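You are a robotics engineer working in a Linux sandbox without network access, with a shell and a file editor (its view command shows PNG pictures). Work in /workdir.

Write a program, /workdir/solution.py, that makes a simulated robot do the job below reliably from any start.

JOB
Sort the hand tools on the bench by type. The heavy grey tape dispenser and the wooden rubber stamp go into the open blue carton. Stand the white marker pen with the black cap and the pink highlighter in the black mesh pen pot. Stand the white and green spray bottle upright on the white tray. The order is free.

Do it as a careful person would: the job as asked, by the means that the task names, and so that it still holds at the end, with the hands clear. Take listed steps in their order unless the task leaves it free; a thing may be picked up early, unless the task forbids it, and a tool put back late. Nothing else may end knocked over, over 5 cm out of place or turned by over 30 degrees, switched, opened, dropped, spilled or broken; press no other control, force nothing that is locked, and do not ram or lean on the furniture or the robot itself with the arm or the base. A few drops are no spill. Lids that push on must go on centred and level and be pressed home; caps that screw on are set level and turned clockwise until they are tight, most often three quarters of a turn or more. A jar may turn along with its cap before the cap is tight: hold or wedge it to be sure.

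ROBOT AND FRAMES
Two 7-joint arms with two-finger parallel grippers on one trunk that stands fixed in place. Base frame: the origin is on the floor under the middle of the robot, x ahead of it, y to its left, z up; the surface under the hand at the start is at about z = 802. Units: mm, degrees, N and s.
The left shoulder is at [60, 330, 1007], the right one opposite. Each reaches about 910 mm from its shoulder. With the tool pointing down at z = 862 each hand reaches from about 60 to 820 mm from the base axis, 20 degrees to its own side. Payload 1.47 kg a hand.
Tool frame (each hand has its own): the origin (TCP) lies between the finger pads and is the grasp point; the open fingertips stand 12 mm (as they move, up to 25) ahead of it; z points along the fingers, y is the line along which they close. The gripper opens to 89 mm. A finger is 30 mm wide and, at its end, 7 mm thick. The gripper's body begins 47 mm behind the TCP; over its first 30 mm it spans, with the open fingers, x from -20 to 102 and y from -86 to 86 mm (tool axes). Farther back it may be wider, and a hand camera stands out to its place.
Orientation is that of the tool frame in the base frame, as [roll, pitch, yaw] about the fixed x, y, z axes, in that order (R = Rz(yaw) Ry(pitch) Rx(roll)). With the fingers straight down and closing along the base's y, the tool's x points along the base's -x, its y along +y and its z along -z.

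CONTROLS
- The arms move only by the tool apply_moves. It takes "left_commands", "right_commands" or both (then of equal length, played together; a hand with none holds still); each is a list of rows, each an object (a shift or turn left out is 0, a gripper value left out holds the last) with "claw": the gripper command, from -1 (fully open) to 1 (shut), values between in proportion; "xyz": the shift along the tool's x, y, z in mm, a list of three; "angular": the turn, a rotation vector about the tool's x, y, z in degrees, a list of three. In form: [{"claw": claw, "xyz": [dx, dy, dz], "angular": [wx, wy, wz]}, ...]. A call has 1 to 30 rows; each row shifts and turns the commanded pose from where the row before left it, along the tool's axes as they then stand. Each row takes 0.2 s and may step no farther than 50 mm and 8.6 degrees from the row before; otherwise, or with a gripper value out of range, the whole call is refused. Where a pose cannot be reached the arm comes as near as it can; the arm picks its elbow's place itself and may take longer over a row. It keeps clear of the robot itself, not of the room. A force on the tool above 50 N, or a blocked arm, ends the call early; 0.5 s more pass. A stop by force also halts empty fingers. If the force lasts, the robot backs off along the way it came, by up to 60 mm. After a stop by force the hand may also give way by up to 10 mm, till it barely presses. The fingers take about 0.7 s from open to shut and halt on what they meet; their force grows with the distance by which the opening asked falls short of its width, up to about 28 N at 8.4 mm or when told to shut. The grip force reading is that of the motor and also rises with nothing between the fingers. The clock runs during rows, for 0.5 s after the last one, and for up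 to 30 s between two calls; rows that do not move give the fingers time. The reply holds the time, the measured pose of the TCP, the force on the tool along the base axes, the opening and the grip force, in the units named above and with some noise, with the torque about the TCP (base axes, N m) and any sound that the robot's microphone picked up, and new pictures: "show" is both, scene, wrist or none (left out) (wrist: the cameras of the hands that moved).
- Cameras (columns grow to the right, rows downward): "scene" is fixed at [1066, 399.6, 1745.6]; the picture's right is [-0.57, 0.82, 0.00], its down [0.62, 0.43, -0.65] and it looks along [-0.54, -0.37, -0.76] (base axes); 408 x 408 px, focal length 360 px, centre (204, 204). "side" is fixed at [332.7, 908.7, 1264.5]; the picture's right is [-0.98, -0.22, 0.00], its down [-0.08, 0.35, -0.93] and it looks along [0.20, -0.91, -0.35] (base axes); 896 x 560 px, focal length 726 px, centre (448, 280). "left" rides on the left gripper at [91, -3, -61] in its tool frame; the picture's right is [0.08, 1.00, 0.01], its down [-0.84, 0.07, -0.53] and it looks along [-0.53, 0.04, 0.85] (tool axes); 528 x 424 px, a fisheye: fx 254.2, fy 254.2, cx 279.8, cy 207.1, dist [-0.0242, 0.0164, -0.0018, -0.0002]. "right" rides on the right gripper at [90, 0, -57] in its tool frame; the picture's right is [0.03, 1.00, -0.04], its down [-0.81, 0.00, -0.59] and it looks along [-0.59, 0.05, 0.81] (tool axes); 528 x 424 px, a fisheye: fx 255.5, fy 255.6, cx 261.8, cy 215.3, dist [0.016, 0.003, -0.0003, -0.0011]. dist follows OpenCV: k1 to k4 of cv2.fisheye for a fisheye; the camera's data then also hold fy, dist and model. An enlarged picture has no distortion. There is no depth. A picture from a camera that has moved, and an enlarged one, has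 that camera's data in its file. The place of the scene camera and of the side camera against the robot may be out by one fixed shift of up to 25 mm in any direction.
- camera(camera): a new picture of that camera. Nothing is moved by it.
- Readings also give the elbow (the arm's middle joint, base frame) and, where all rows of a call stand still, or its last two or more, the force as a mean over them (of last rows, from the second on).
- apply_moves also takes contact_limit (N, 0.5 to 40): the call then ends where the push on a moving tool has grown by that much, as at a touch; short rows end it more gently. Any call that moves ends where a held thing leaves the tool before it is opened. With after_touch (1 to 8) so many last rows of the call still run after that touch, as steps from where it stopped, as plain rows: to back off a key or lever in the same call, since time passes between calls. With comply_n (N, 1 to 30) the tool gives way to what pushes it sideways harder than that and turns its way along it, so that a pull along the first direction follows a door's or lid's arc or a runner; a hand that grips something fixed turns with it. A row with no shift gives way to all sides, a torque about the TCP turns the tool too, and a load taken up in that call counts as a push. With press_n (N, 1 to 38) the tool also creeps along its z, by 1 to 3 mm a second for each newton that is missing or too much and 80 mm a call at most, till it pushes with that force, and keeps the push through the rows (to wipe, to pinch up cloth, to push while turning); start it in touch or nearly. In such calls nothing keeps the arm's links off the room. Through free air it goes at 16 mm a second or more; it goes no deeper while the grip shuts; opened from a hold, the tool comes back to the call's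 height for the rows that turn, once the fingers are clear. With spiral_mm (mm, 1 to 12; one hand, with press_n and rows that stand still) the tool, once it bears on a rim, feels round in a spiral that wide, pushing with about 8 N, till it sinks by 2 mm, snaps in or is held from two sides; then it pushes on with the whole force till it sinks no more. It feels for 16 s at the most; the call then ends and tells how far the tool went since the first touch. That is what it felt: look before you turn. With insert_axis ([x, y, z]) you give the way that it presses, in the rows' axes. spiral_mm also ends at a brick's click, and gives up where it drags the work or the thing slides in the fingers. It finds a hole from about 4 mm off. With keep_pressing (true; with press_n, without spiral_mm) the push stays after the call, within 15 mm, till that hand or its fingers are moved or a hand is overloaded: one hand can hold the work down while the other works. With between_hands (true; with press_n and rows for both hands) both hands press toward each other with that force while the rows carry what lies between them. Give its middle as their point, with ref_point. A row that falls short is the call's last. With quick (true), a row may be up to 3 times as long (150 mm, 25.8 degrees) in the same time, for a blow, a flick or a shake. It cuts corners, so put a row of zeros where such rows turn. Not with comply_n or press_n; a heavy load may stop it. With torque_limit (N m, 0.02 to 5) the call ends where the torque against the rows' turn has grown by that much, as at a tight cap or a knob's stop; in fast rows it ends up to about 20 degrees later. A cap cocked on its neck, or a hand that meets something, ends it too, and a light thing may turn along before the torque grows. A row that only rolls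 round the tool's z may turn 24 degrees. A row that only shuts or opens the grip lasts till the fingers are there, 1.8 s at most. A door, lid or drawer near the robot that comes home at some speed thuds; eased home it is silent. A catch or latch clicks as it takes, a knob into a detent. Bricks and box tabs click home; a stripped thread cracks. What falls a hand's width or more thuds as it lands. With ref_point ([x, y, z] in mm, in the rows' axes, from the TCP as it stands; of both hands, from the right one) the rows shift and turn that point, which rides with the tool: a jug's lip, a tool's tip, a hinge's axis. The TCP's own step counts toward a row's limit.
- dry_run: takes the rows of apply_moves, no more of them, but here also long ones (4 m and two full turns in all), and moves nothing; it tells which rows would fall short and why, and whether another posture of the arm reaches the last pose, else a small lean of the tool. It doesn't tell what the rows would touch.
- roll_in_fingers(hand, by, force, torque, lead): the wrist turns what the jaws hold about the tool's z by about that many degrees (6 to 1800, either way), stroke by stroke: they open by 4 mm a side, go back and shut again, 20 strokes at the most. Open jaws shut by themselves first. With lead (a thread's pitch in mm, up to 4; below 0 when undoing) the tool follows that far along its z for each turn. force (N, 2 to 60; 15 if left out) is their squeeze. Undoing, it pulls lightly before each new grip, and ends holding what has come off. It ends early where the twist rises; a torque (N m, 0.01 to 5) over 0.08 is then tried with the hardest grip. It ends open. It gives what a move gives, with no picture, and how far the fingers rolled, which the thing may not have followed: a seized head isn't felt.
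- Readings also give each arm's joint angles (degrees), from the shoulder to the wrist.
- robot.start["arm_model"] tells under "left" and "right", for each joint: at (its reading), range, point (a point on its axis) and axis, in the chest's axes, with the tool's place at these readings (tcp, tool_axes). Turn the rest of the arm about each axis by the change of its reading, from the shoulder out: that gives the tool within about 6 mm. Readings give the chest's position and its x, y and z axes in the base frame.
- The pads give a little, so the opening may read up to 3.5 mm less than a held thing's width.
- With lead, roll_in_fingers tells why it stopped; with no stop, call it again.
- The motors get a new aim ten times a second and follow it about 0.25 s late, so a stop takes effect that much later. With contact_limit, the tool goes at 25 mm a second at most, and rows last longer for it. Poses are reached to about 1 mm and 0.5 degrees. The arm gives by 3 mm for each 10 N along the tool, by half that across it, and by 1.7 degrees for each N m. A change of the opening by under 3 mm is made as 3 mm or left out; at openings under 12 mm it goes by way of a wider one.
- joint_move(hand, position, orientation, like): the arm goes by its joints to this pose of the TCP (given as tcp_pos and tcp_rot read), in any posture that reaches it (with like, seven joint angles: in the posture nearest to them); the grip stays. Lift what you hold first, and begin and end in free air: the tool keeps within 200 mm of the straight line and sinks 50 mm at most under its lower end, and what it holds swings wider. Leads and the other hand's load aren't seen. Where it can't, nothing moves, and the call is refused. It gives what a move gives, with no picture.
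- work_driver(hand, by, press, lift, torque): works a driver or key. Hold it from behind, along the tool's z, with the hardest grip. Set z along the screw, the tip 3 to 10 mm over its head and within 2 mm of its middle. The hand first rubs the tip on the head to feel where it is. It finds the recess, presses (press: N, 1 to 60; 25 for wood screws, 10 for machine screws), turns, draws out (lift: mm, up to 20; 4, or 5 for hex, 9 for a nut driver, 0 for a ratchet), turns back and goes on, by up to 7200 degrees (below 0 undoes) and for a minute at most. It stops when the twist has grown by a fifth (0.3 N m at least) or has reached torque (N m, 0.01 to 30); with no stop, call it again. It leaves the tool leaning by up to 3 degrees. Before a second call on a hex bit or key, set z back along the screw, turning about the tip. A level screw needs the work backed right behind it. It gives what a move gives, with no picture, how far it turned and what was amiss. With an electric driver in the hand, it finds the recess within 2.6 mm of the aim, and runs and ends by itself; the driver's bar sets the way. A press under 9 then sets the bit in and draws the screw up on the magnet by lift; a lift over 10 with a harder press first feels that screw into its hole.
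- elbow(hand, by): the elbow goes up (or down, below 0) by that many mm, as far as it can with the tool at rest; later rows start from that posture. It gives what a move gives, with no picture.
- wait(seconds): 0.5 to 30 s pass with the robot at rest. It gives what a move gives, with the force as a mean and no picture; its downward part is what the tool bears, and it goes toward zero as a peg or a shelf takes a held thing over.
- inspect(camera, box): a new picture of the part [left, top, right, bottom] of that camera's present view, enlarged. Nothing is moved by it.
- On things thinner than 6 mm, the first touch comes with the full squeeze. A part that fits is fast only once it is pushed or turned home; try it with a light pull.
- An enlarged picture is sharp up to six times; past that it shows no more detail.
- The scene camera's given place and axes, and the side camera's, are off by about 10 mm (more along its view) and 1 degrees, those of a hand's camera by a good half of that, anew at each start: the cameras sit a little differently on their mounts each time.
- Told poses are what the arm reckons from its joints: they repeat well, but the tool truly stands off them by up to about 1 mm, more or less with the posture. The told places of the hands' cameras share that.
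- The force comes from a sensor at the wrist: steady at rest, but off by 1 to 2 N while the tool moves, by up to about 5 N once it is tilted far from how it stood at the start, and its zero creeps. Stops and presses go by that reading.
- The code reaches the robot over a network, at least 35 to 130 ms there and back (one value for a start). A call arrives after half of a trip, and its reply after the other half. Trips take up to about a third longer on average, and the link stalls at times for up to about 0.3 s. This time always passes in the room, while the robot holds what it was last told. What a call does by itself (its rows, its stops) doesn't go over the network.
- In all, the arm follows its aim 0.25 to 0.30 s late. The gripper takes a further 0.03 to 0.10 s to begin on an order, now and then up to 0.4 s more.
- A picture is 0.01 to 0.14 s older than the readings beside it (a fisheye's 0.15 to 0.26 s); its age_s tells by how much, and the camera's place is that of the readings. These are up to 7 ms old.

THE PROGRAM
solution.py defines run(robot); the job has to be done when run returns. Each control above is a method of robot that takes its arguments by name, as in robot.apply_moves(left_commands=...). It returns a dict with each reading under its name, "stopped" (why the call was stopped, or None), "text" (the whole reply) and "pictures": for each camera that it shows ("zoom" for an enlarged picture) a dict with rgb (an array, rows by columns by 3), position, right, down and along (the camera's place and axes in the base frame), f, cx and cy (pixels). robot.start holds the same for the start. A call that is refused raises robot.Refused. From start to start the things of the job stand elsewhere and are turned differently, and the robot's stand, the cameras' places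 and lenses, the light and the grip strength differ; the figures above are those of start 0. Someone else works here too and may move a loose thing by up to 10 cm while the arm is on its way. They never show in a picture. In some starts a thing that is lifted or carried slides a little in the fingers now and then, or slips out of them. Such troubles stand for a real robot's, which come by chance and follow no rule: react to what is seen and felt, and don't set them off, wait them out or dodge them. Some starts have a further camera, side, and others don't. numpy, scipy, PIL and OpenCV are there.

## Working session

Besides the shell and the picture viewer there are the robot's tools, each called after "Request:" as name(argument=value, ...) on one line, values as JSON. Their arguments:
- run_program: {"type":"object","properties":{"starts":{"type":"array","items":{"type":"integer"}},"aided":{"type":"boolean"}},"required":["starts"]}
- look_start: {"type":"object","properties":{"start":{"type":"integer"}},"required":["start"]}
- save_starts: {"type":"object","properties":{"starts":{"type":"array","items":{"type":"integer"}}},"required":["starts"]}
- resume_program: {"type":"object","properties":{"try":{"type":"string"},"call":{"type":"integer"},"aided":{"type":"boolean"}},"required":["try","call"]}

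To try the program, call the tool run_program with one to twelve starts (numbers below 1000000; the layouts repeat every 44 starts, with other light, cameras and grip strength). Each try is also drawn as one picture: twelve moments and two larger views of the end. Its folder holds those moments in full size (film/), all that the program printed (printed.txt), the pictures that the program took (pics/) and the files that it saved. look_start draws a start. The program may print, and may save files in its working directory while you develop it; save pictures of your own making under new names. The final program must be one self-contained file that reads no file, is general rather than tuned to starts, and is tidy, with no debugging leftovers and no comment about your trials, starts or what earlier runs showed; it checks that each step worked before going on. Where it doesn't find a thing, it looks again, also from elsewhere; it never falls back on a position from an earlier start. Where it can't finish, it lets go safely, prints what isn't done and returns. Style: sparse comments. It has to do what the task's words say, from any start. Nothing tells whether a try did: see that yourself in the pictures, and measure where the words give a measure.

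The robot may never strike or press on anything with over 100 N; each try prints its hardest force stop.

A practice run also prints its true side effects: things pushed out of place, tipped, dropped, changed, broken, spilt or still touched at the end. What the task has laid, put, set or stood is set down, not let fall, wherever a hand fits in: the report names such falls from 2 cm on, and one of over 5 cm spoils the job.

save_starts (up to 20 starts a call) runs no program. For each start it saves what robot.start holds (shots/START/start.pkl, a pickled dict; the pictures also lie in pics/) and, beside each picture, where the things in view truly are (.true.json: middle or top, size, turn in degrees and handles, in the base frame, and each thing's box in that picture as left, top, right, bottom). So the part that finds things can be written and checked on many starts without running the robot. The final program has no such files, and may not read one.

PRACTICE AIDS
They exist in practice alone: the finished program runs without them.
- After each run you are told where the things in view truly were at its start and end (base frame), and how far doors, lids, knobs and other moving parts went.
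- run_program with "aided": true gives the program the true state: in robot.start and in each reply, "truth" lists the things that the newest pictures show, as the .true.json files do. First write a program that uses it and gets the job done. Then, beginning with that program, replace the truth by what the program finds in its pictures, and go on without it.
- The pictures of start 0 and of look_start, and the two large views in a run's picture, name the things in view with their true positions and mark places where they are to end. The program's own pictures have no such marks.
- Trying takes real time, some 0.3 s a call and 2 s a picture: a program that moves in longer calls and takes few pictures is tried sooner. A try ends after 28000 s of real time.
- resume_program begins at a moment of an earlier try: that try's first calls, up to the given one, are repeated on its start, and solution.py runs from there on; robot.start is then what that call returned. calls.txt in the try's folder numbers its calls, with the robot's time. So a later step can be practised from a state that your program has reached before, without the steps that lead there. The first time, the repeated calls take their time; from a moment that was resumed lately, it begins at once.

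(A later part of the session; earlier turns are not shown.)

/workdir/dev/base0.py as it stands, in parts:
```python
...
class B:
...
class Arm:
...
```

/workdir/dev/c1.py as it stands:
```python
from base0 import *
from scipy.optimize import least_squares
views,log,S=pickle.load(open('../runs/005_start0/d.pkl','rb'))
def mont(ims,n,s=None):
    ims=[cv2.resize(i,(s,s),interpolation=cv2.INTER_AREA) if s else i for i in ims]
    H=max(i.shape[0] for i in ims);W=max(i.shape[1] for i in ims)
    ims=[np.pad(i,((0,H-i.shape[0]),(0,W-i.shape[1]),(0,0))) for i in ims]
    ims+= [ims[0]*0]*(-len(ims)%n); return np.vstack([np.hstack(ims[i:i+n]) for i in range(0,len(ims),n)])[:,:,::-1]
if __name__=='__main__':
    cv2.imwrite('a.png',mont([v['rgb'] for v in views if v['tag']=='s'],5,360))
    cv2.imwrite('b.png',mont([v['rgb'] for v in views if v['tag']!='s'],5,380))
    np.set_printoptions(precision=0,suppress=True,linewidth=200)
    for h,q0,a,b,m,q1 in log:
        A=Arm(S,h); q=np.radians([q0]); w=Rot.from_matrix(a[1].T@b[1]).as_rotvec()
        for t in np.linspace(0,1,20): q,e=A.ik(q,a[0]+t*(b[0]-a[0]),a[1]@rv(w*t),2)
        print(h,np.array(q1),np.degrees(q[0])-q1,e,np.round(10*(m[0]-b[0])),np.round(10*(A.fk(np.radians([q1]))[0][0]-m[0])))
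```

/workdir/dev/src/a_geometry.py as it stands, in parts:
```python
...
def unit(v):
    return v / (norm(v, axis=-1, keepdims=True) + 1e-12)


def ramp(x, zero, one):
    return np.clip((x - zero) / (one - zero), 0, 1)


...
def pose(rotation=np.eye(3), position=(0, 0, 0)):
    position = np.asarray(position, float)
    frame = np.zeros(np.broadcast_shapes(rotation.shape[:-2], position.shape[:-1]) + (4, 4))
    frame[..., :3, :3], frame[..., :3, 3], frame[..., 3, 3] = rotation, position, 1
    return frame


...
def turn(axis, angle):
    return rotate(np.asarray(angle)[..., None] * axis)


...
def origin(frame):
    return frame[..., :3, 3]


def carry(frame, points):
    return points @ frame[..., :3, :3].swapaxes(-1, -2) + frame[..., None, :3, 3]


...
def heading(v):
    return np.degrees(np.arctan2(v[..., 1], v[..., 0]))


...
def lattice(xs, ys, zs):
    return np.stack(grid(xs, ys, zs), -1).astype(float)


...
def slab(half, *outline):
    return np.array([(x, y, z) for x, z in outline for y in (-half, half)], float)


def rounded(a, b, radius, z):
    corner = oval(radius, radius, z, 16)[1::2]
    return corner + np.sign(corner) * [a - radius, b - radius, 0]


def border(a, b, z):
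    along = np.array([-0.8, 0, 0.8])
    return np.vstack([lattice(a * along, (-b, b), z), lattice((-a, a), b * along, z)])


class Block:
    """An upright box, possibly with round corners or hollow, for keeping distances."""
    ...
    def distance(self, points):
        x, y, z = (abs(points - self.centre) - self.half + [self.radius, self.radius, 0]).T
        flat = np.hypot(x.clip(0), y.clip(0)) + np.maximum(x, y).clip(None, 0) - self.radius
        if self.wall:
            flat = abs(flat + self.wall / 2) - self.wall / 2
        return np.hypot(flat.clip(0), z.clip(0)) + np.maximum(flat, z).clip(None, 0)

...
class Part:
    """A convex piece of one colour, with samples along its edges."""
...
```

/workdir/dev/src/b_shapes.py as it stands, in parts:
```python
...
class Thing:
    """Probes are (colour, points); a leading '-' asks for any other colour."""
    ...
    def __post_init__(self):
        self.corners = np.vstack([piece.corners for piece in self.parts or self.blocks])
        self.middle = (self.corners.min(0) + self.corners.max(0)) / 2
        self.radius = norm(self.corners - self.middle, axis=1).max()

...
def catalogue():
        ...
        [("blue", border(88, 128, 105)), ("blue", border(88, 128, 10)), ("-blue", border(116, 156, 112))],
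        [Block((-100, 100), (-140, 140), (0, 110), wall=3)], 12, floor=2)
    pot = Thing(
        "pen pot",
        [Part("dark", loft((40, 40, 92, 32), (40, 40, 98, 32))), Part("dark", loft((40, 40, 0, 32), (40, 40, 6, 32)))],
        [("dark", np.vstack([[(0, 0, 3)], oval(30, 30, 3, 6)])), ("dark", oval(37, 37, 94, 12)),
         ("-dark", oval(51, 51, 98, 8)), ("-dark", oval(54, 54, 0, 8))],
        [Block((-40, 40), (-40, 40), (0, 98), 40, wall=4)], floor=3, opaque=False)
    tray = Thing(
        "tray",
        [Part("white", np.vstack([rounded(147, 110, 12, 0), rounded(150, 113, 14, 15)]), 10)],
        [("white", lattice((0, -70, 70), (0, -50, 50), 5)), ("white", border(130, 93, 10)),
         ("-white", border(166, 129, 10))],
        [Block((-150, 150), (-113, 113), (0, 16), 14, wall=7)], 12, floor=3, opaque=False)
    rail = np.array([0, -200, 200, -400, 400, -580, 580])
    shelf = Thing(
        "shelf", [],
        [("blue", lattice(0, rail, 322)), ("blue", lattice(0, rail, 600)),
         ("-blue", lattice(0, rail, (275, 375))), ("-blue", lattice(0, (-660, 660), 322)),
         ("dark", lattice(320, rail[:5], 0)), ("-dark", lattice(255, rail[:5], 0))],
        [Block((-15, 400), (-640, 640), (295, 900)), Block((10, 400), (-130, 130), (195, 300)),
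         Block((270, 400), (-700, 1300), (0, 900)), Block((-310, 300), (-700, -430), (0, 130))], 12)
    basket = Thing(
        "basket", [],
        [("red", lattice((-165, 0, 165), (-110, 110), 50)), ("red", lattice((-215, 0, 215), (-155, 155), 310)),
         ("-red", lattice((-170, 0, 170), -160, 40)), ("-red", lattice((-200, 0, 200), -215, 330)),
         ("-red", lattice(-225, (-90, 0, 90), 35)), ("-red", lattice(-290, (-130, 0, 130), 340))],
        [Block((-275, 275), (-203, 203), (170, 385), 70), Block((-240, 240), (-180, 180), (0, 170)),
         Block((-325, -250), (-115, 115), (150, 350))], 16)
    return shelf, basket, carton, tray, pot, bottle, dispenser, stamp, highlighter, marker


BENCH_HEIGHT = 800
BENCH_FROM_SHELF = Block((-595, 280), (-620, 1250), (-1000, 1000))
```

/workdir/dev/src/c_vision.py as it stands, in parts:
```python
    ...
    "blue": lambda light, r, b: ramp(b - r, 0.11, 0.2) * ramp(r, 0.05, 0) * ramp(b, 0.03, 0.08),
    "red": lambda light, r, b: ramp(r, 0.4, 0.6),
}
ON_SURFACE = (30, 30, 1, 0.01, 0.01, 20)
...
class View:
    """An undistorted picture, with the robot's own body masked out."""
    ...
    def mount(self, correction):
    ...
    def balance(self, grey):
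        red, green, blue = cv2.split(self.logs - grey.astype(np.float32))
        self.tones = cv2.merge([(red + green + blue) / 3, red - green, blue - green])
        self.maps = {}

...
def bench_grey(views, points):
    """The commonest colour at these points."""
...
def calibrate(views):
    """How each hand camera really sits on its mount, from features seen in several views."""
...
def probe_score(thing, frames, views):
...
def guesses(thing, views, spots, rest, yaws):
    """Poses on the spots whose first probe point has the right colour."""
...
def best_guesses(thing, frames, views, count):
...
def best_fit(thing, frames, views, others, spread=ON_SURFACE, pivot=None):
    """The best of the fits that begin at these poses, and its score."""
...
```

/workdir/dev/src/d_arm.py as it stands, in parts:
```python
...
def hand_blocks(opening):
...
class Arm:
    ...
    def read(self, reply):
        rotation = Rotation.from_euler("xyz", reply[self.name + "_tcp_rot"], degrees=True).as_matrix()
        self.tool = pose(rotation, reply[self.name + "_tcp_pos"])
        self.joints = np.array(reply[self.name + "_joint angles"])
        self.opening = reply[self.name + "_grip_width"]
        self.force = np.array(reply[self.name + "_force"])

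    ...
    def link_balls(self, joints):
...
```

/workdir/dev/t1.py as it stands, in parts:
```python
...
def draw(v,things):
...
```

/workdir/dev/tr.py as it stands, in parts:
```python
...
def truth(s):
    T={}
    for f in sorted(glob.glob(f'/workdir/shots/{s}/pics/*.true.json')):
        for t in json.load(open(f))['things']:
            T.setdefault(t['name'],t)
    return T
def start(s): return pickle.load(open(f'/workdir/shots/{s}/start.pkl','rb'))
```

```bash
cd /workdir; cat dev/t1.py dev/tr.py dev/base0.py; cat solution.py | tail -60
```

```text
import pickle,time,sys
for f in 'a_geometry b_shapes c_vision d_arm'.split(): exec(open(f'src/{f}.py').read())
from c1 import mont
np.set_printoptions(precision=1,suppress=True,linewidth=200)
NM={'carton':'display carton','tray':'weighing tray'}
def draw(v,things):
    im=cv2.resize(v.rgb,None,fx=2,fy=2,interpolation=cv2.INTER_CUBIC)
    for t in things:
        if t.pose is None: continue
        if not t.parts:
            for c,P in t.probes:
                for u in v.project(carry(t.pose,P)).clip(-9999,9999): cv2.circle(im,tuple((u*2+1).astype(int)),4,(255,0,255) if c[0]=='-' else (0,255,0),-1)
        for c,P,N,L in visible_outline(t,t.pose,v,[o for o in things if o is not t and o.pose is not None and o.opaque]):
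            for u in v.project(P): cv2.circle(im,tuple((u*2+1).astype(int)),1,(255,255,0),-1)
    m=cv2.resize(v.clear,None,fx=2,fy=2)==0; im[m,0]=im[m,0]//2+70
    return im
if __name__=='__main__':
  ims=[]
  for s in (10,9,25,24,14,33):
    V,T,S=pickle.load(open(f'../runs/006_start{s}/d.pkl','rb')); arms={h:Arm(S,h) for h in('left','right')}; views=[]; t0=time.time()
    for v in V[:8]:
        for a in arms.values(): a.read(v['read'])
        views.append(View(v,v['hand'],[carry(a.tool,b.centre+(b.corners-b.centre)*(1+2/b.half)) for a in arms.values() for b in hand_blocks(a.opening)[:(2 if a.name==v['hand'] else 5)]+hand_blocks(a.opening)[5:]],np.vstack([a.link_balls(a.joints) for a in arms.values()])))
    C=calibrate(views)
    for v in views: v.mount(C[v.hand])
    for h in arms:
        g=bench_grey([v for v in views if v.hand==h],lattice(range(400,1000,20),range(-600,700,20),800))
        for v in views:
            if v.hand==h: v.balance(g)
    things=catalogue(); z=800; print(s,round(time.time()-t0,1))
    for t in things:
        t0=time.time(); spots=lattice(np.arange(50,1300,t.step),np.arange(-900,1300,t.step),z)
        if things[0].pose is not None: spots=spots[BENCH_FROM_SHELF.distance(carry(inv(things[0].pose),spots))<25]
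        yaws=np.arange(0,360,6.) if t.parts else np.arange(-60,60,1.5)
        if t.name=='pen pot': yaws=np.zeros(1)
        G=guesses(t,views,spots,t.rests[0],yaws); B=best_guesses(t,G,views,4)
        if not B: print('  none',t.name); continue
        if not t.parts: t.pose=B[0]; print('  ',t.name,origin(t.pose),round(heading(t.pose[:3,0]),1),round(probe_score(t,t.pose[None],views)[0],2),len(G),round(time.time()-t0,1),origin(inv(things[0].pose)@t.pose)); continue
        oth=[o for o in things if o.pose is not None and o.parts]
        R=sorted([best_fit(t,[b],views,oth,ANY_HEIGHT) for b in B],key=lambda r:-r[1]); t.pose=R[0][0]; tt=T[NM.get(t.name,t.name)]
        if t.name=='carton': z=t.foot()
        print('  ',t.name,t.centre()-tt.get('centre',tt.get('top')),round((heading(t.pose[:3,0])-tt['yaw']+90)%360-90,1),[(round(float(r[1]),2),int(norm(t.centre(r[0])-t.centre()))) for r in R if r[1]],len(G),round(time.time()-t0,1))
    if s==25: ims+=[draw(views[i],things) for i in (4,5)]
  cv2.imwrite('a.png',mont(ims,2))
import json,glob,pickle,numpy as np
def truth(s):
    T={}
    for f in sorted(glob.glob(f'/workdir/shots/{s}/pics/*.true.json')):
        for t in json.load(open(f))['things']:
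            T.setdefault(t['name'],t)
    return T
def start(s): return pickle.load(open(f'/workdir/shots/{s}/start.pkl','rb'))
import numpy as np, cv2, pickle, time
from scipy.spatial.transform import Rotation as Rot
def unit(v): v=np.asarray(v,float); return v/np.linalg.norm(v)
def rv(v): return Rot.from_rotvec(v).as_matrix()
def tool(az,tilt,spin=0):
    # camera outward at spin 0
    return Rot.from_euler('z',az,degrees=True).as_matrix()@Rot.from_euler('y',-tilt,degrees=True).as_matrix()@np.diag([1.,-1,-1])@Rot.from_euler('z',spin,degrees=True).as_matrix()
class B:
    def __init__(s,robot): s.r=robot; s.last=robot.start; s.n=0
    def pose(s,h): return np.array(s.last[h+'_tcp_pos']),Rot.from_euler('xyz',s.last[h+'_tcp_rot'],degrees=True).as_matrix()
    def rows(s,h,p,R,step=40,ang=8,claw=None):
        p0,R0=s.pose(h); w=Rot.from_matrix(R0.T@R).as_rotvec(); p=np.array(p,float)
        n=int(max(1,np.ceil(np.linalg.norm(p-p0)/step),np.ceil(np.degrees(np.linalg.norm(w))/ang)))
        out=[]
        for i in range(n):
            Ri=R0@rv(w*i/n); r={'xyz':(Ri.T@(p-p0)/n).tolist(),'angular':np.degrees(w/n).tolist()}
            if claw is not None: r['claw']=claw
            out.append(r)
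        return out
    def play(s,h,rows,**k):
        for i in range(0,len(rows),30):
            s.last=s.r.apply_moves(**{h+'_commands':rows[i:i+30]},**k)
            if s.last['stopped']: print('STOP',s.last['stopped']); break
        return s.last
    def go(s,h,p,R,step=40,ang=8,claw=None,**k):
        s.play(h,s.rows(h,p,R,step,ang,claw),**k); s.say(h,p); return s.last
    def say(s,h,p=None):
        l=s.last; print(h,'t',l['clock'],'aim',None if p is None else np.round(p,1),'at',l[h+'_tcp_pos'],l[h+'_tcp_rot'],'q',l[h+'_joint angles'],'F',l[h+'_force'],l[h+'_torque'],'w',l[h+'_grip_width'],l[h+'_grip_force'])
    def jm(s,h,p,R,like=None):
        k={} if like is None else {'like':list(map(float,like))}
        try: s.last=s.r.joint_move(hand=h,position=list(map(float,p)),orientation=Rot.from_matrix(R).as_euler('xyz',degrees=True).tolist(),**k); s.say(h,p); return True
        except s.r.Refused as e: print('REFUSED',e); return False
    def keep(s,name,rep):
        d={k:v for k,v in rep.items()}; pickle.dump(d,open(f'{s.n:03d}_{name}.pkl','wb')); s.n+=1; return rep
def project(c,P):
    P=np.asarray(P,float)-c['position']; x,y,z=P@c['right'],P@c['down'],P@c['along']
    if 'dist' in c:
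        r=np.hypot(x,y)+1e-9; t=np.arctan2(r,z); k=c['dist']; d=t*(1+k[0]*t**2+k[1]*t**4+k[2]*t**6+k[3]*t**8)
        return np.stack([c['cx']+c['f']*d*x/r,c['cy']+c['fy']*d*y/r],-1)
    return np.stack([c['cx']+c['f']*x/z,c['cy']+c.get('fy',c['f'])*y/z],-1)
class Arm:
    def __init__(s,start,h):
        m=start['arm_model'][h]; A=np.array(start['chest axes']).T; c=np.array(start['chest position'])
        s.at=np.radians(m['at']); s.lim=np.radians(m['range']); s.pt=np.array(m['point'])@A.T+c; s.ax=np.array([unit(a) for a in m['axis']])@A.T
        s.tcp=A@m['tcp']+c; s.R=A@np.array(m['tool_axes']).T
        s.K=np.array([np.cross(np.eye(3),a) for a in s.ax]); s.K2=s.K@s.K
    def fk(s,q):
        d=q-s.at; N=len(q); R=np.tile(np.eye(3),(N,1,1)); t=np.zeros((N,3)); P=[];A=[]
        for i in range(7):
            p=R@s.pt[i]+t; P.append(p); A.append(R@s.ax[i])
            R=R@(np.eye(3)+np.sin(d[:,i,None,None])*s.K[i]+(1-np.cos(d[:,i,None,None]))*s.K2[i]); t=p-R@s.pt[i]
        return R@s.tcp+t,R@s.R,np.stack(P,1),np.stack(A,1)
    def ik(s,q,p,R,n=4):
        for _ in range(n+1):
            p0,R0,P,A=s.fk(q); e=np.concatenate([p-p0,300*Rot.from_matrix(R@R0.transpose(0,2,1)).as_rotvec()],1)
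            if _==n: break
            J=np.concatenate([np.cross(A,p0[:,None]-P),300*A],2)
            dq=(J@np.linalg.solve(J.transpose(0,2,1)@J+100*np.eye(6),e[...,None]))[...,0]
            q=np.clip(q+dq/np.maximum(1,abs(dq).max(1,keepdims=True)/.4),s.lim[:,0],s.lim[:,1])
        return q,np.linalg.norm(e,axis=1)
def rays(c,uv):
    uv=np.asarray(uv,float); x=(uv[...,0]-c['cx'])/c['f']; y=(uv[...,1]-c['cy'])/c.get('fy',c['f'])
    if 'dist' in c:
        d=np.hypot(x,y)+1e-9; t=d.copy(); k=c['dist']
        for _ in range(8): t=d/(1+k[0]*t**2+k[1]*t**4+k[2]*t**6+k[3]*t**8)
        v=np.stack([x/d*np.sin(t),y/d*np.sin(t),np.cos(t)],-1)
    else:
        v=np.stack([x,y,np.ones_like(x)],-1); v/=np.linalg.norm(v,axis=-1,keepdims=True)
    return v@np.array([c['right'],c['down'],c['along']])
        except s.r.Refused as e: print('REFUSED',e); return False
    def keep(s,name,rep):
        d={k:v for k,v in rep.items()}; pickle.dump(d,open(f'{s.n:03d}_{name}.pkl','wb')); s.n+=1; return rep
def project(c,P):
    P=np.asarray(P,float)-c['position']; x,y,z=P@c['right'],P@c['down'],P@c['along']
    if 'dist' in c:
        r=np.hypot(x,y)+1e-9; t=np.arctan2(r,z); k=c['dist']; d=t*(1+k[0]*t**2+k[1]*t**4+k[2]*t**6+k[3]*t**8)
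        return np.stack([c['cx']+c['f']*d*x/r,c['cy']+c['fy']*d*y/r],-1)
    return np.stack([c['cx']+c['f']*x/z,c['cy']+c.get('fy',c['f'])*y/z],-1)
class Arm:
    def __init__(s,start,h):
        m=start['arm_model'][h]; A=np.array(start['chest axes']).T; c=np.array(start['chest position'])
        s.at=np.radians(m['at']); s.lim=np.radians(m['range']); s.pt=np.array(m['point'])@A.T+c; s.ax=np.array([unit(a) for a in m['axis']])@A.T
        s.tcp=A@m['tcp']+c; s.R=A@np.array(m['tool_axes']).T
        s.K=np.array([np.cross(np.eye(3),a) for a in s.ax]); s.K2=s.K@s.K
    def fk(s,q):
        d=q-s.at; N=len(q); R=np.tile(np.eye(3),(N,1,1)); t=np.zeros((N,3)); P=[];A=[]
        for i in range(7):
            p=R@s.pt[i]+t; P.append(p); A.append(R@s.ax[i])
            R=R@(np.eye(3)+np.sin(d[:,i,None,None])*s.K[i]+(1-np.cos(d[:,i,None,None]))*s.K2[i]); t=p-R@s.pt[i]
        return R@s.tcp+t,R@s.R,np.stack(P,1),np.stack(A,1)
    def ik(s,q,p,R,n=4):
        for _ in range(n+1):
            p0,R0,P,A=s.fk(q); e=np.concatenate([p-p0,300*Rot.from_matrix(R@R0.transpose(0,2,1)).as_rotvec()],1)
            if _==n: break
            J=np.concatenate([np.cross(A,p0[:,None]-P),300*A],2)
            dq=(J@np.linalg.solve(J.transpose(0,2,1)@J+100*np.eye(6),e[...,None]))[...,0]
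            q=np.clip(q+dq/np.maximum(1,abs(dq).max(1,keepdims=True)/.4),s.lim[:,0],s.lim[:,1])
        return q,np.linalg.norm(e,axis=1)
def rays(c,uv):
    uv=np.asarray(uv,float); x=(uv[...,0]-c['cx'])/c['f']; y=(uv[...,1]-c['cy'])/c.get('fy',c['f'])
    if 'dist' in c:
        d=np.hypot(x,y)+1e-9; t=d.copy(); k=c['dist']
        for _ in range(8): t=d/(1+k[0]*t**2+k[1]*t**4+k[2]*t**6+k[3]*t**8)
        v=np.stack([x/d*np.sin(t),y/d*np.sin(t),np.cos(t)],-1)
    else:
        v=np.stack([x,y,np.ones_like(x)],-1); v/=np.linalg.norm(v,axis=-1,keepdims=True)
    return v@np.array([c['right'],c['down'],c['along']])
def run(robot):
    b=B(robot); S=robot.start; T={t['name']:t for t in S['truth']}; views=[]
    def shot(h,tag,half=170,up=25):
        c=S['pictures'][h]; x,y=c['cx'],max(half,c['cy']-up)
        r=robot.inspect(camera=h,box=[int(x-half),int(y-half),int(x+half),int(y+half)]); v=r['pictures']['zoom']; v.update(hand=h,tag=tag,tcp=b.pose(h),read={k:w for k,w in b.last.items() if k not in('pictures','truth')}); views.append(v)
        T.update({t['name']:t for t in r['truth']})
    def go(h,p,R):
        b.play(h,b.rows(h,p,R,45,8.4)+[{}]*3)
    for h,sg in(('left',1),('right',-1)):
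        p,R=b.pose(h); go(h,[p[0],p[1],1260],R); go(h,[300,sg*230,1290],R); shot(h,'s',up=0); b.say(h)
    for h,sg in(('left',1),('right',-1)):
        p,R=b.pose(h); go(h,[330,sg*300,1290],R@rv([0,0,-sg*1.5]))
        for az,ti,p in[(-sg*30,52,[400,sg*150,1300]),(-sg*10,75,[430,sg*300,1330]),(sg*15,42,[360,sg*400,1300])]:
            go(h,p,tool(az,ti)); shot(h,'s'); b.say(h)
    if T['spray bottle']['centre'][0] in (544,482,507):
      for cam in('side','scene'):
        c=S['pictures'][cam]
        for n,r in(('spray bottle',160),('rubber stamp',60),('tape dispenser',90),('weighing tray',150)):
            P=np.array(T[n].get('centre',T[n].get('top'))); u=project(c,P); r=r*c['f']/((P-c['position'])@c['along'])
            try: v=robot.inspect(camera=cam,box=[int(u[0]-r),int(u[1]-r),int(u[0]+r),int(u[1]+r)])['pictures']['zoom']; v.update(hand=cam,tag=n); views.append(v)
            except robot.Refused as e: print(e)
    pickle.dump((views,T,S),open('d.pkl','wb'))
```

View /workdir/start0/pics/000_side.png

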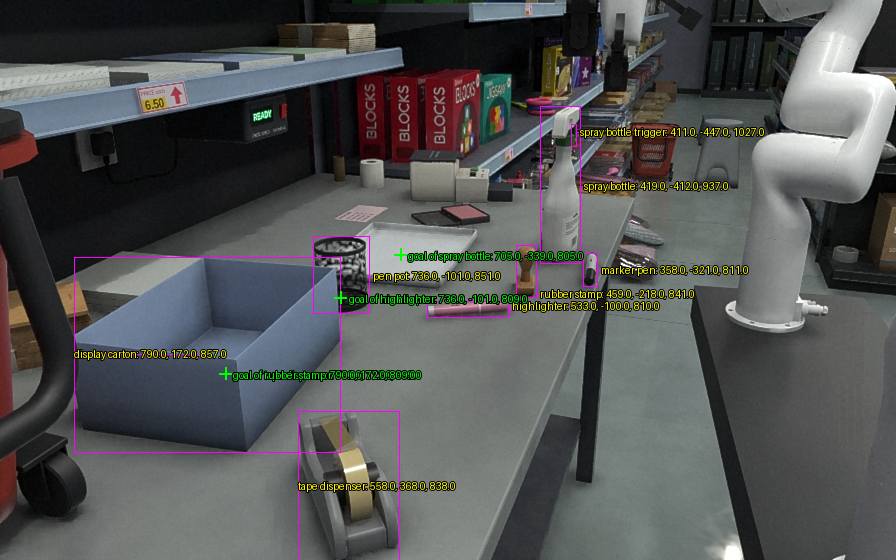

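View /workdir/dev/a.png

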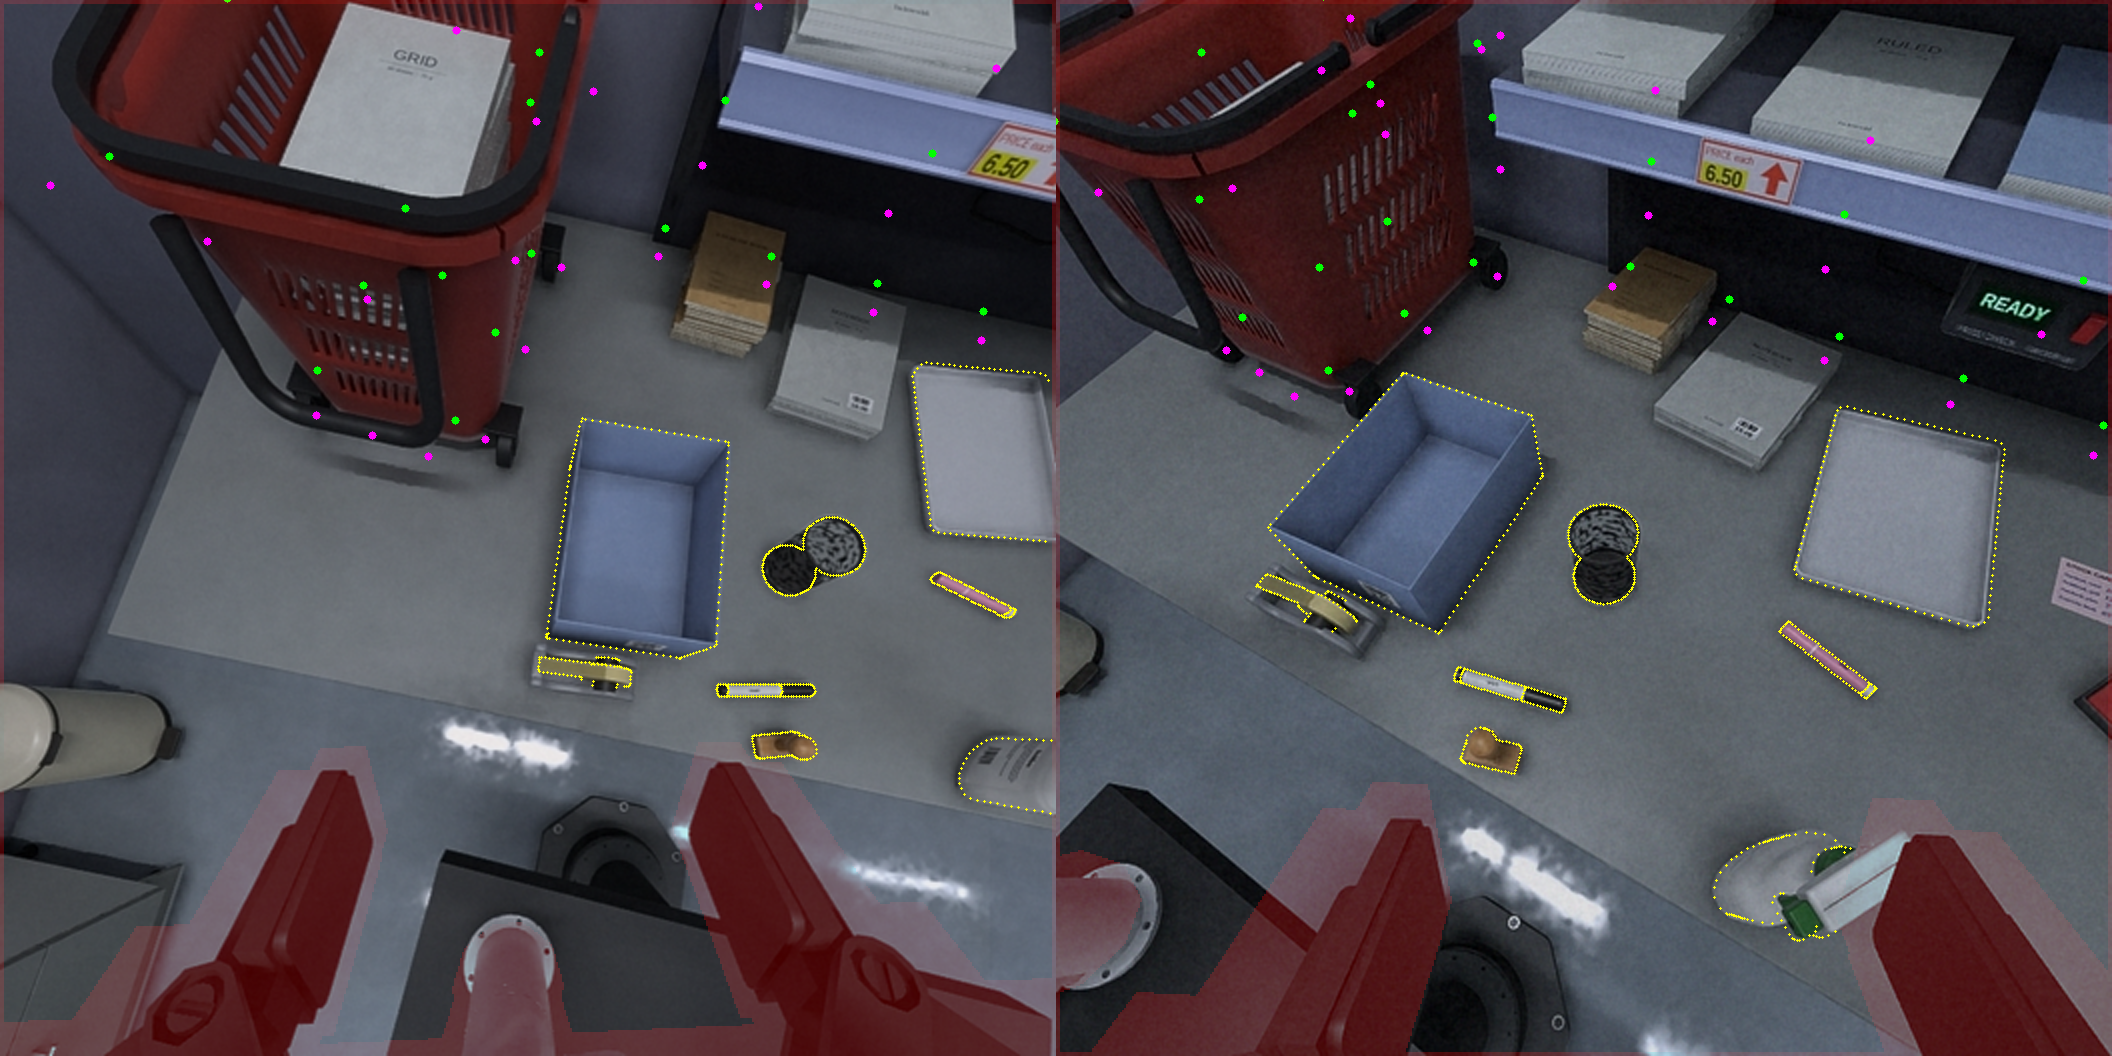

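```bash
cd /workdir/dev; python -c "
from tr import *
T=truth(0)
for k,v in T.items(): print(k,{a:b for a,b in v.items() if a not in('name','box')})
S=start(0); print([k for k in S]); print(S['arm_model']['left']['range'])
"; cat c1.py | head -20
```

```text
tape dispenser {'centre': [558.0, 368.0, 838.0], 'size': [150.0, 58.0, 72.0], 'yaw': 124.0, 'tilt': 0, 'foot_top_z': [802.0, 874.0]}
display carton {'centre': [790.0, 172.0, 857.0], 'size': [200.0, 280.0, 110.0], 'yaw': 0.0, 'tilt': 0, 'foot_top_z': [802.0, 912.0]}
rubber stamp {'centre': [459.0, -218.0, 841.0], 'size': [62.0, 32.0, 78.0], 'yaw': -84.0, 'tilt': 0, 'foot_top_z': [802.0, 880.0], 'handles': [[459.0, -218.0, 863.0]]}
spray bottle {'centre': [419.0, -412.0, 937.0], 'size': [111.0, 58.0, 270.0], 'yaw': 76.0, 'tilt': 0, 'foot_top_z': [802.0, 1072.0]}
weighing tray {'top': [705.0, -339.0, 805.0], 'size': [290.0, 216.0], 'yaw': 88.0}
marker pen {'centre': [358.0, -321.0, 811.0], 'size': [135.0, 20.0, 18.0], 'yaw': 90.0, 'tilt': 0, 'foot_top_z': [802.0, 820.0]}
pen pot {'centre': [736.0, -101.0, 851.0], 'size': [80.0, 80.0, 98.0], 'yaw': 126.0, 'tilt': 0, 'foot_top_z': [802.0, 900.0]}
highlighter {'centre': [533.0, -100.0, 810.0], 'size': [122.0, 17.0, 17.0], 'yaw': -158.0, 'tilt': 0, 'foot_top_z': [802.0, 819.0]}
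spray bottle trigger {'centre': [411.0, -447.0, 1027.0], 'handles': [[409.0, -454.0, 1022.0]], 'moves': 'turns', 'axis': [0.97, -0.24, 0.0], 'pivot': [412.0, -443.0, 1050.0], 'now': -0.0, 'shut_open': [0.0, 20.0]}
['stopped', 'text', 'clock', 'left_tcp_pos', 'left_tcp_rot', 'left_force', 'left_torque', 'left_grip_width', 'left_grip_force', 'left_joint angles', 'left_elbow', 'right_tcp_pos', 'right_tcp_rot', 'right_force', 'right_torque', 'right_grip_width', 'right_grip_force', 'right_joint angles', 'right_elbow', 'chest position', 'chest axes', 'pictures', 'arm_model']
[[-175.0, 175.0], [-116.0, 118.0], [-175.0, 175.0], [-3.0, 181.0], [-175.0, 175.0], [-95.0, 178.0], [-175.0, 175.0]]
from base0 import *
from scipy.optimize import least_squares
views,log,S=pickle.load(open('../runs/005_start0/d.pkl','rb'))
def mont(ims,n,s=None):
    ims=[cv2.resize(i,(s,s),interpolation=cv2.INTER_AREA) if s else i for i in ims]
    H=max(i.shape[0] for i in ims);W=max(i.shape[1] for i in ims)
    ims=[np.pad(i,((0,H-i.shape[0]),(0,W-i.shape[1]),(0,0))) for i in ims]
    ims+= [ims[0]*0]*(-len(ims)%n); return np.vstack([np.hstack(ims[i:i+n]) for i in range(0,len(ims),n)])[:,:,::-1]
if __name__=='__main__':
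    cv2.imwrite('a.png',mont([v['rgb'] for v in views if v['tag']=='s'],5,360))
    cv2.imwrite('b.png',mont([v['rgb'] for v in views if v['tag']!='s'],5,380))
    np.set_printoptions(precision=0,suppress=True,linewidth=200)
    for h,q0,a,b,m,q1 in log:
        A=Arm(S,h); q=np.radians([q0]); w=Rot.from_matrix(a[1].T@b[1]).as_rotvec()
        for t in np.linspace(0,1,20): q,e=A.ik(q,a[0]+t*(b[0]-a[0]),a[1]@rv(w*t),2)
        print(h,np.array(q1),np.degrees(q[0])-q1,e,np.round(10*(m[0]-b[0])),np.round(10*(A.fk(np.radians([q1]))[0][0]-m[0])))
```

```bash
cd /workdir/dev; cat > t2.py <<'E'
from t1 import *
def load(s,n=8):
    V,T,S=pickle.load(open(f'../runs/006_start{s}/d.pkl','rb')); arms={h:Arm(S,h) for h in('left','right')}; views=[]
    for v in V[:n]:
        for a in arms.values(): a.read(v['read'])
        views.append(View(v,v['hand'],[carry(a.tool,b.centre+(b.corners-b.centre)*(1+2/b.half)) for a in arms.values() for b in hand_blocks(a.opening)[:(2 if a.name==v['hand'] else 5)]+hand_blocks(a.opening)[5:]],np.vstack([a.link_balls(a.joints) for a in arms.values()])))
    C=calibrate(views)
    for v in views: v.mount(C[v.hand])
    for h in arms:
        g=bench_grey([v for v in views if v.hand==h],lattice(range(400,1000,20),range(-600,700,20),800))
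        for v in views:
            if v.hand==h: v.balance(g)
    return views,T,S
def tri(*obs):
    A=0;b=0
    for v,u in obs:
        d=unit(v.frame[:3,:3]@np.r_[(np.array(u)-v.middle)/v.focal,1]); M=np.eye(3)-np.outer(d,d); A=A+M; b=b+M@v.eye
    return np.linalg.solve(A,b)
if __name__=='__main__':
    D={s:load(s) for s in (25,10,9,24)}
    views,T,S=D[25]; print(T['pen pot']['foot_top_z'])
    f=lambda a,b:tri((views[4],(a[0]/2-.25,a[1]/2-.25)),(views[5],((b[0]-1056)/2-.25,b[1]/2-.25)))
    print(f((742,45),(1493,82)),f((718,125),(1497,133)))
    # tray dims
    for a,b,c,d,h in [(147,110,150,113,15),(145,108,150,113,20),(145,108,150,113,25),(147,110,152,115,20),(143,106,148,111,20),(145,108,153,116,22),(145,108,150,113,22),(145,108,152,115,25)]:
        t=catalogue()[3]; t.parts=[Part("white", np.vstack([rounded(a,b,12,0),rounded(c,d,14,h)]),10)]; t.__post_init__(); out=[]
        for s,(views,T,S) in D.items():
            tt=T['weighing tray']; F=pose(position=np.array(tt['top'])-3*Z)@turn(Z,tt['yaw'])
            G,sup=fit(t,F,views,[],ANY_HEIGHT); out.append(np.r_[origin(G)-origin(F),sup*100])
        print(a,b,c,d,h,*out)
E
python t2.py
```

```text
[808.0, 906.0]
[ 998.4  364.6 1147.7] [ 988.2  362.2 1106.1]
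147 110 150 113 15 [ 0.4 -6.4  3.1 65.4] [-1.5 -0.9 10.1 90.3] [-4.9 -0.5  9.8 93.9] [-0.4 -0.9  8.6 87.5]
145 108 150 113 20 [ 0.5 -6.8 -0.5 61.1] [-1.4 -1.   5.1 88.6] [-3.8  0.2  3.  89.9] [-0.2 -0.9  3.3 87.6]
145 108 150 113 25 [ 1.1 -7.5  0.5 45.8] [ 1.1 -0.7 -1.9 82.6] [-0.7  0.2 -4.4 77.3] [ 2.  -2.3 -3.5 79.6]
147 110 152 115 20 [-9.1  3.2 14.9 46.3] [ 2.6 -0.5 -0.3 77. ] [-0.5 -0.1 -1.5 77.1] [ 3.7 -1.8 -2.3 79. ]
143 106 148 111 20 [-2.  -4.9  0.7 72.6] [-4.4 -0.   8.7 89.1] [-9.1 -0.1  9.3 93.1] [-4.   2.6  9.  84.5]
145 108 153 116 22 [-11.4   4.9  15.1  45.5] [ 2.3 -1.2 -3.3 81.9] [ 0.1 -0.2 -5.1 77.2] [ 2.6 -2.6 -4.3 79.5]
145 108 150 113 22 [ 0.9 -7.1 -0.8 60.7] [-0.1 -0.7  1.9 85.1] [-1.7  0.4 -0.7 82.2] [ 0.7 -1.5  0.5 86.2]
145 108 152 115 25 [-10.4   3.9  13.9  45.8] [ 2.9 -0.3 -5.7 76. ] [-0.8 -0.  -6.5 74.5] [ 3.9 -1.7 -7.6 75. ]
```

View /workdir/dev/sc0.png

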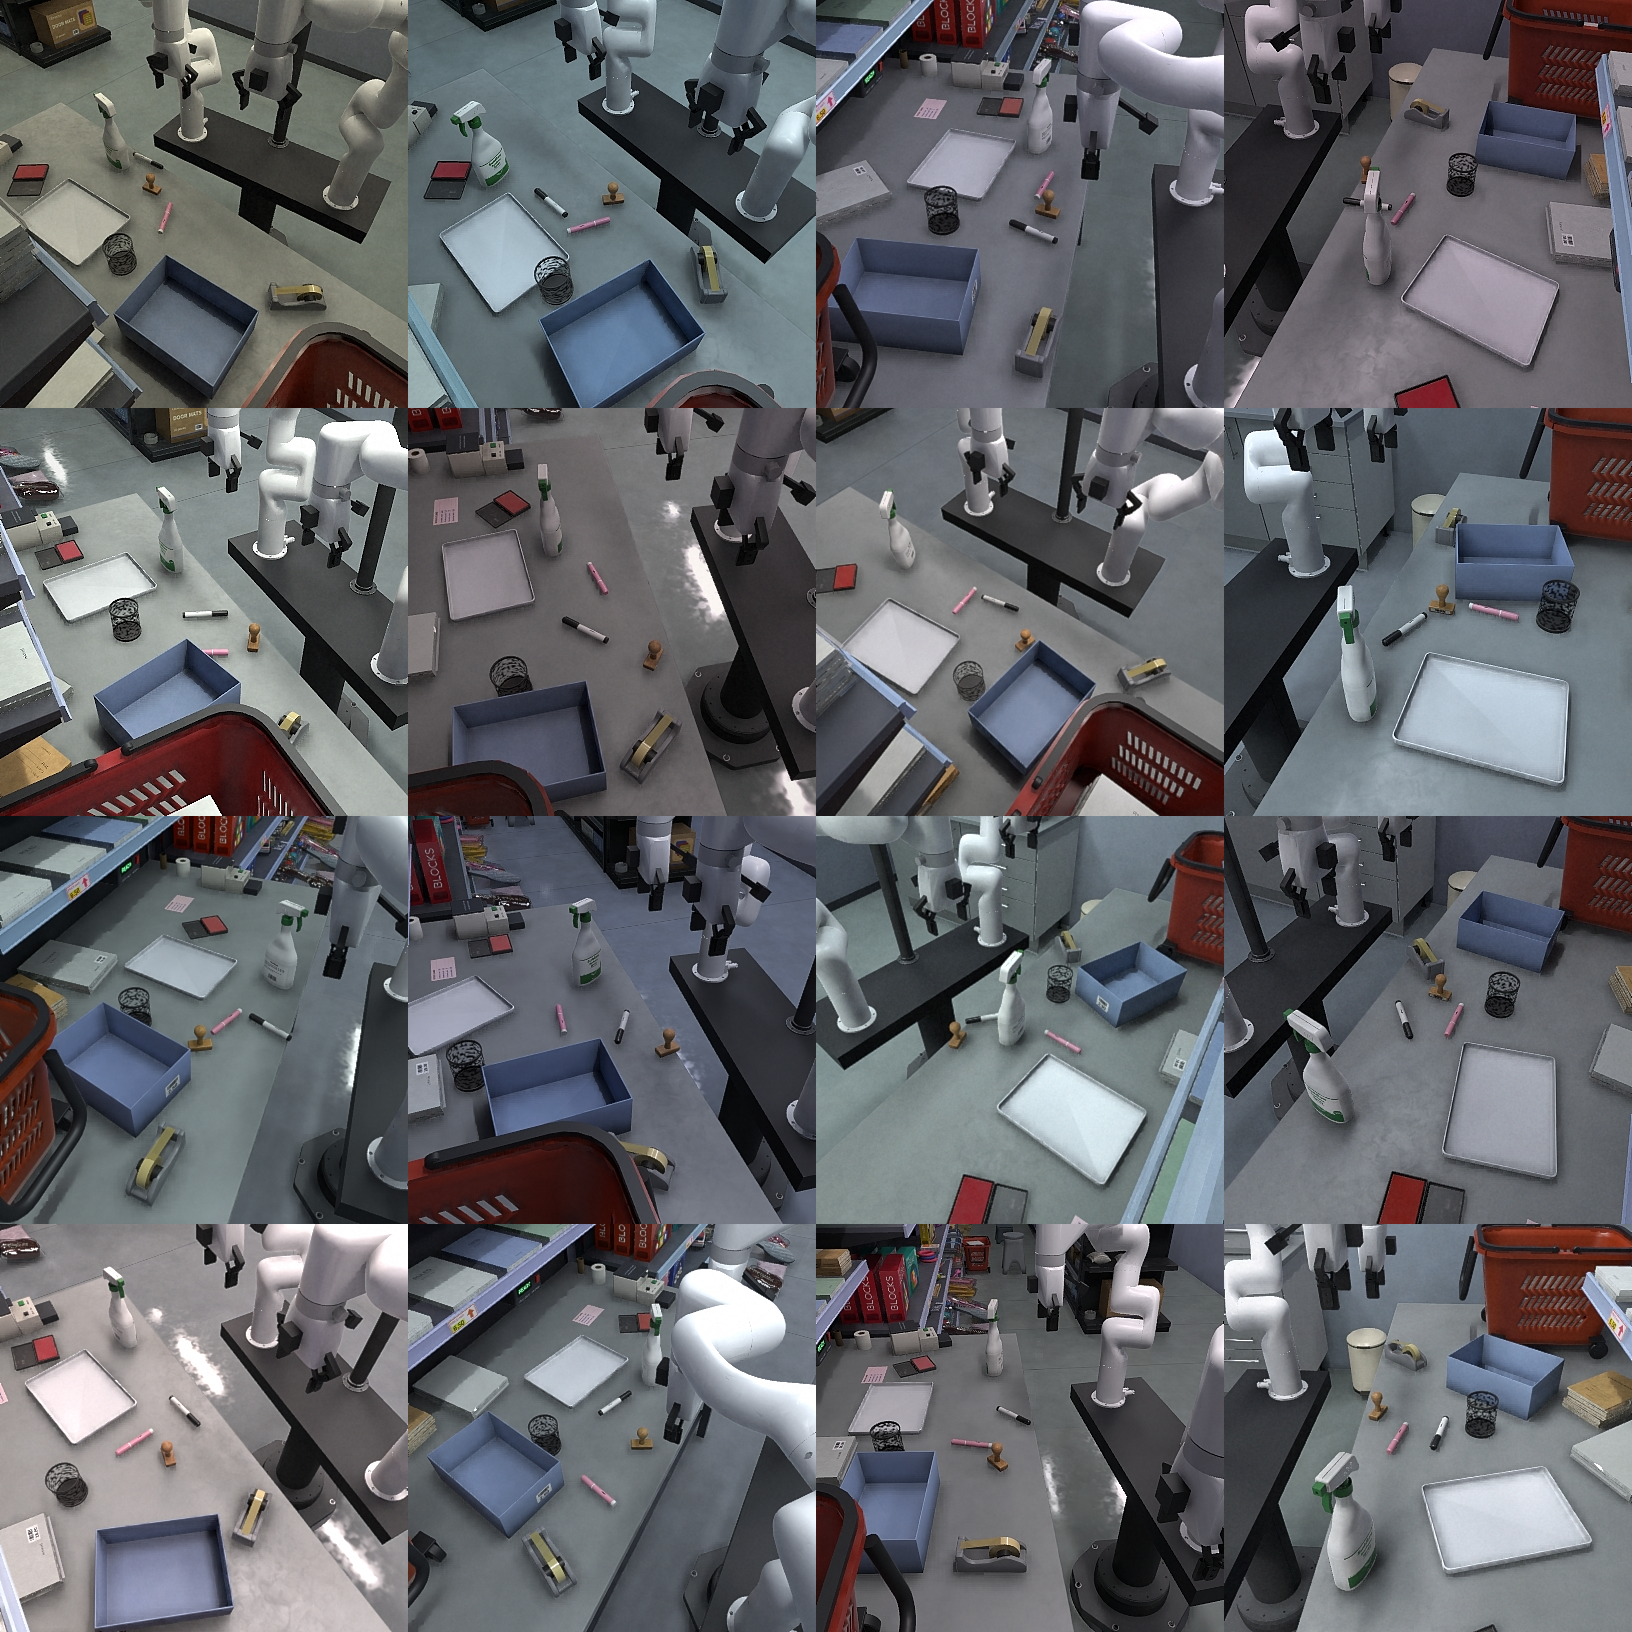

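```bash
cd /workdir/dev; python - <<'E'
import re
p='src/b_shapes.py'; s=open(p).read()
a=s.index('    tray = Thing('); 
s=s[:a]+'''    tray = Thing(
        "tray",
        [Part("white", np.vstack([rounded(145, 108, 12, 0), rounded(150, 113, 14, 22)]), 10)],
        [("white", lattice((0, -70, 70), (0, -50, 50), 5)), ("white", border(130, 93, 10)),
         ("-white", border(166, 129, 20))],
        [Block((-150, 150), (-113, 113), (0, 23), 14, wall=8)], 12, floor=3, opaque=False)
    along = np.array([0, -200, 200, -400, 400, -590, 590])
    shelf = Thing(
        "shelf",
        [Part("steel", slab(615, (-5, z), (5, z + 42), (7, z + 42)), 30) for z in (298, 578)],
        [("steel", lattice(0, along, 320)), ("steel", lattice(0, along, 600)),
         ("-steel", lattice(0, along, (280, 365))), ("-steel", lattice(0, (-645, 645), 320)),
         ("dark", lattice(320, along[:5], 0)), ("-dark", lattice(255, along[:5], 0)),
         ("red", lattice((-150, 0, 150), (850, 1000), (80, 280)))],
        [Block((-10, 400), (-640, 640), (295, 900)), Block((10, 400), (-300, 300), (195, 300)),
         Block((270, 400), (-700, 1300), (0, 900)), Block((-310, 300), (-700, -430), (0, 130))], 12, opaque=False)
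    basket = Thing(
        "basket", [],
        [("red", lattice((0, -165, 165), (-110, 110), 50)), ("red", lattice((-215, 0, 215), (-155, 155), 310)),
         ("-red", lattice((-170, 0, 170), -160, 40)), ("-red", lattice((-200, 0, 200), -215, 330)),
         ("-red", lattice(-225, (-90, 0, 90), 35)), ("-red", lattice(-290, (-130, 0, 130), 340))],
        [Block((-275, 275), (-203, 203), (170, 385), 70), Block((-240, 240), (-180, 180), (0, 170)),
         Block((-325, -250), (-115, 115), (150, 350))], 12)
    return carton, shelf, basket, tray, pot, bottle, dispenser, stamp, highlighter, marker


BENCH_HEIGHT = 800
BENCH_FROM_SHELF = Block((-595, 280), (-620, 1250), (-1000, 1000))
'''
open(p,'w').write(s)
p='src/c_vision.py'; s=open(p).read()
s=s.replace('''    "red": lambda''','''    "steel": lambda light, r, b: ramp(b - r, 0.11, 0.2) * ramp(light, -0.3, 0.05),
    "red": lambda''')
open(p,'w').write(s)
E
cat > t3.py <<'E'
from t2 import *
import tr
ims=[]
for s in (25,10,9,24,14,33):
    views,T,S=load(s); C=catalogue(); t=C[1]; z=T['pen pot']['foot_top_z'][0]; t0=time.time()
    spots=lattice(np.arange(50,1300,t.step),np.arange(-900,1300,t.step),z)
    G=guesses(t,views,spots,t.rests[0],np.arange(-60,60,1.5)); B=best_guesses(t,G,views,4)
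    t.pose,sc=best_fit(t,B,views,[],ON_SURFACE)
    print(s,[(origin(b)[:2],heading(b[:3,0]).round(1)) for b in B[:2]],origin(t.pose),heading(t.pose[:3,0]).round(1),round(sc,2),len(G),round(time.time()-t0,1))
    T.update(tr.truth(s))
    for k,v in T.items():
        if 'bask' in k or 'pull' in k or 'print' in k: print('    ',k,carry(inv(t.pose),np.array([v['centre']])),v.get('yaw'),v.get('size'))
    b=C[2]; spots=spots[BENCH_FROM_SHELF.distance(carry(inv(t.pose),spots))<25]
    G=guesses(b,views,spots,b.rests[0],heading(t.pose[:3,0])+np.zeros(1)); b.pose=best_guesses(b,G,views,1)[0]; print('    basket',origin(inv(t.pose)@b.pose),probe_score(b,b.pose[None],views))
    if s in(25,33): ims+=[draw(views[i],[t,b]) for i in (3,6)]
cv2.imwrite('a.png',mont(ims,2,700))
E
python t3.py
```

```text
25 [(array([ 242., -864.]), np.float64(58.5)), (array([ 242., -864.]), np.float64(49.5))] [ 235.1 -850.1  509.9] 56.8 0.03 31040 0.5
    basket [ 231.1 -334.9  298.1] [0.5]
10 [(array([758., 540.]), np.float64(-22.5)), (array([746., 540.]), np.float64(33.0))] [765.  463.1 506. ] 29.1 0.03 43920 0.9
    basket [187.5 189.8 298. ] [0.8]
9 [(array([ 242., -864.]), np.float64(55.5)), (array([ 242., -816.]), np.float64(54.0))] [ 230.8 -816.1  508. ] 55.1 0.01 32880 0.5
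    basket [ 245.1 -303.4  298. ] [0.5]
24 [(array([662., 432.]), np.float64(-27.0)), (array([722., 396.]), np.float64(-24.0))] [718.8 392.5 496.9] -23.8 0.02 32320 0.8
     bench basket pull handle [[-221.9  173.7  524.1]] None None
     bench basket front handle [[-131.6  219.1  660.1]] None None
    basket [ 31.1 285.  298.1] [0.8]
14 [(array([974.,  72.]), np.float64(-28.5)), (array([ 590., -900.]), np.float64(49.5))] [985.3  75.1 497.9] -30.0 0.03 44160 0.7
     bench basket pull handle [[-455.8  356.8  523.1]] None None
    basket [-203.5  487.8  297.1] [0.8]
33 [(array([626., 912.]), np.float64(0.0)), (array([626., 996.]), np.float64(30.0))] [589.  973.5 499.5] 38.0 0.1 48160 0.8
     bench basket pull handle [[-372.7  263.6  524.5]] None None
     bench basket front handle [[-271.5  263.3  660.5]] None None
    basket [-262.7  434.9  298.5] [0.6]
```

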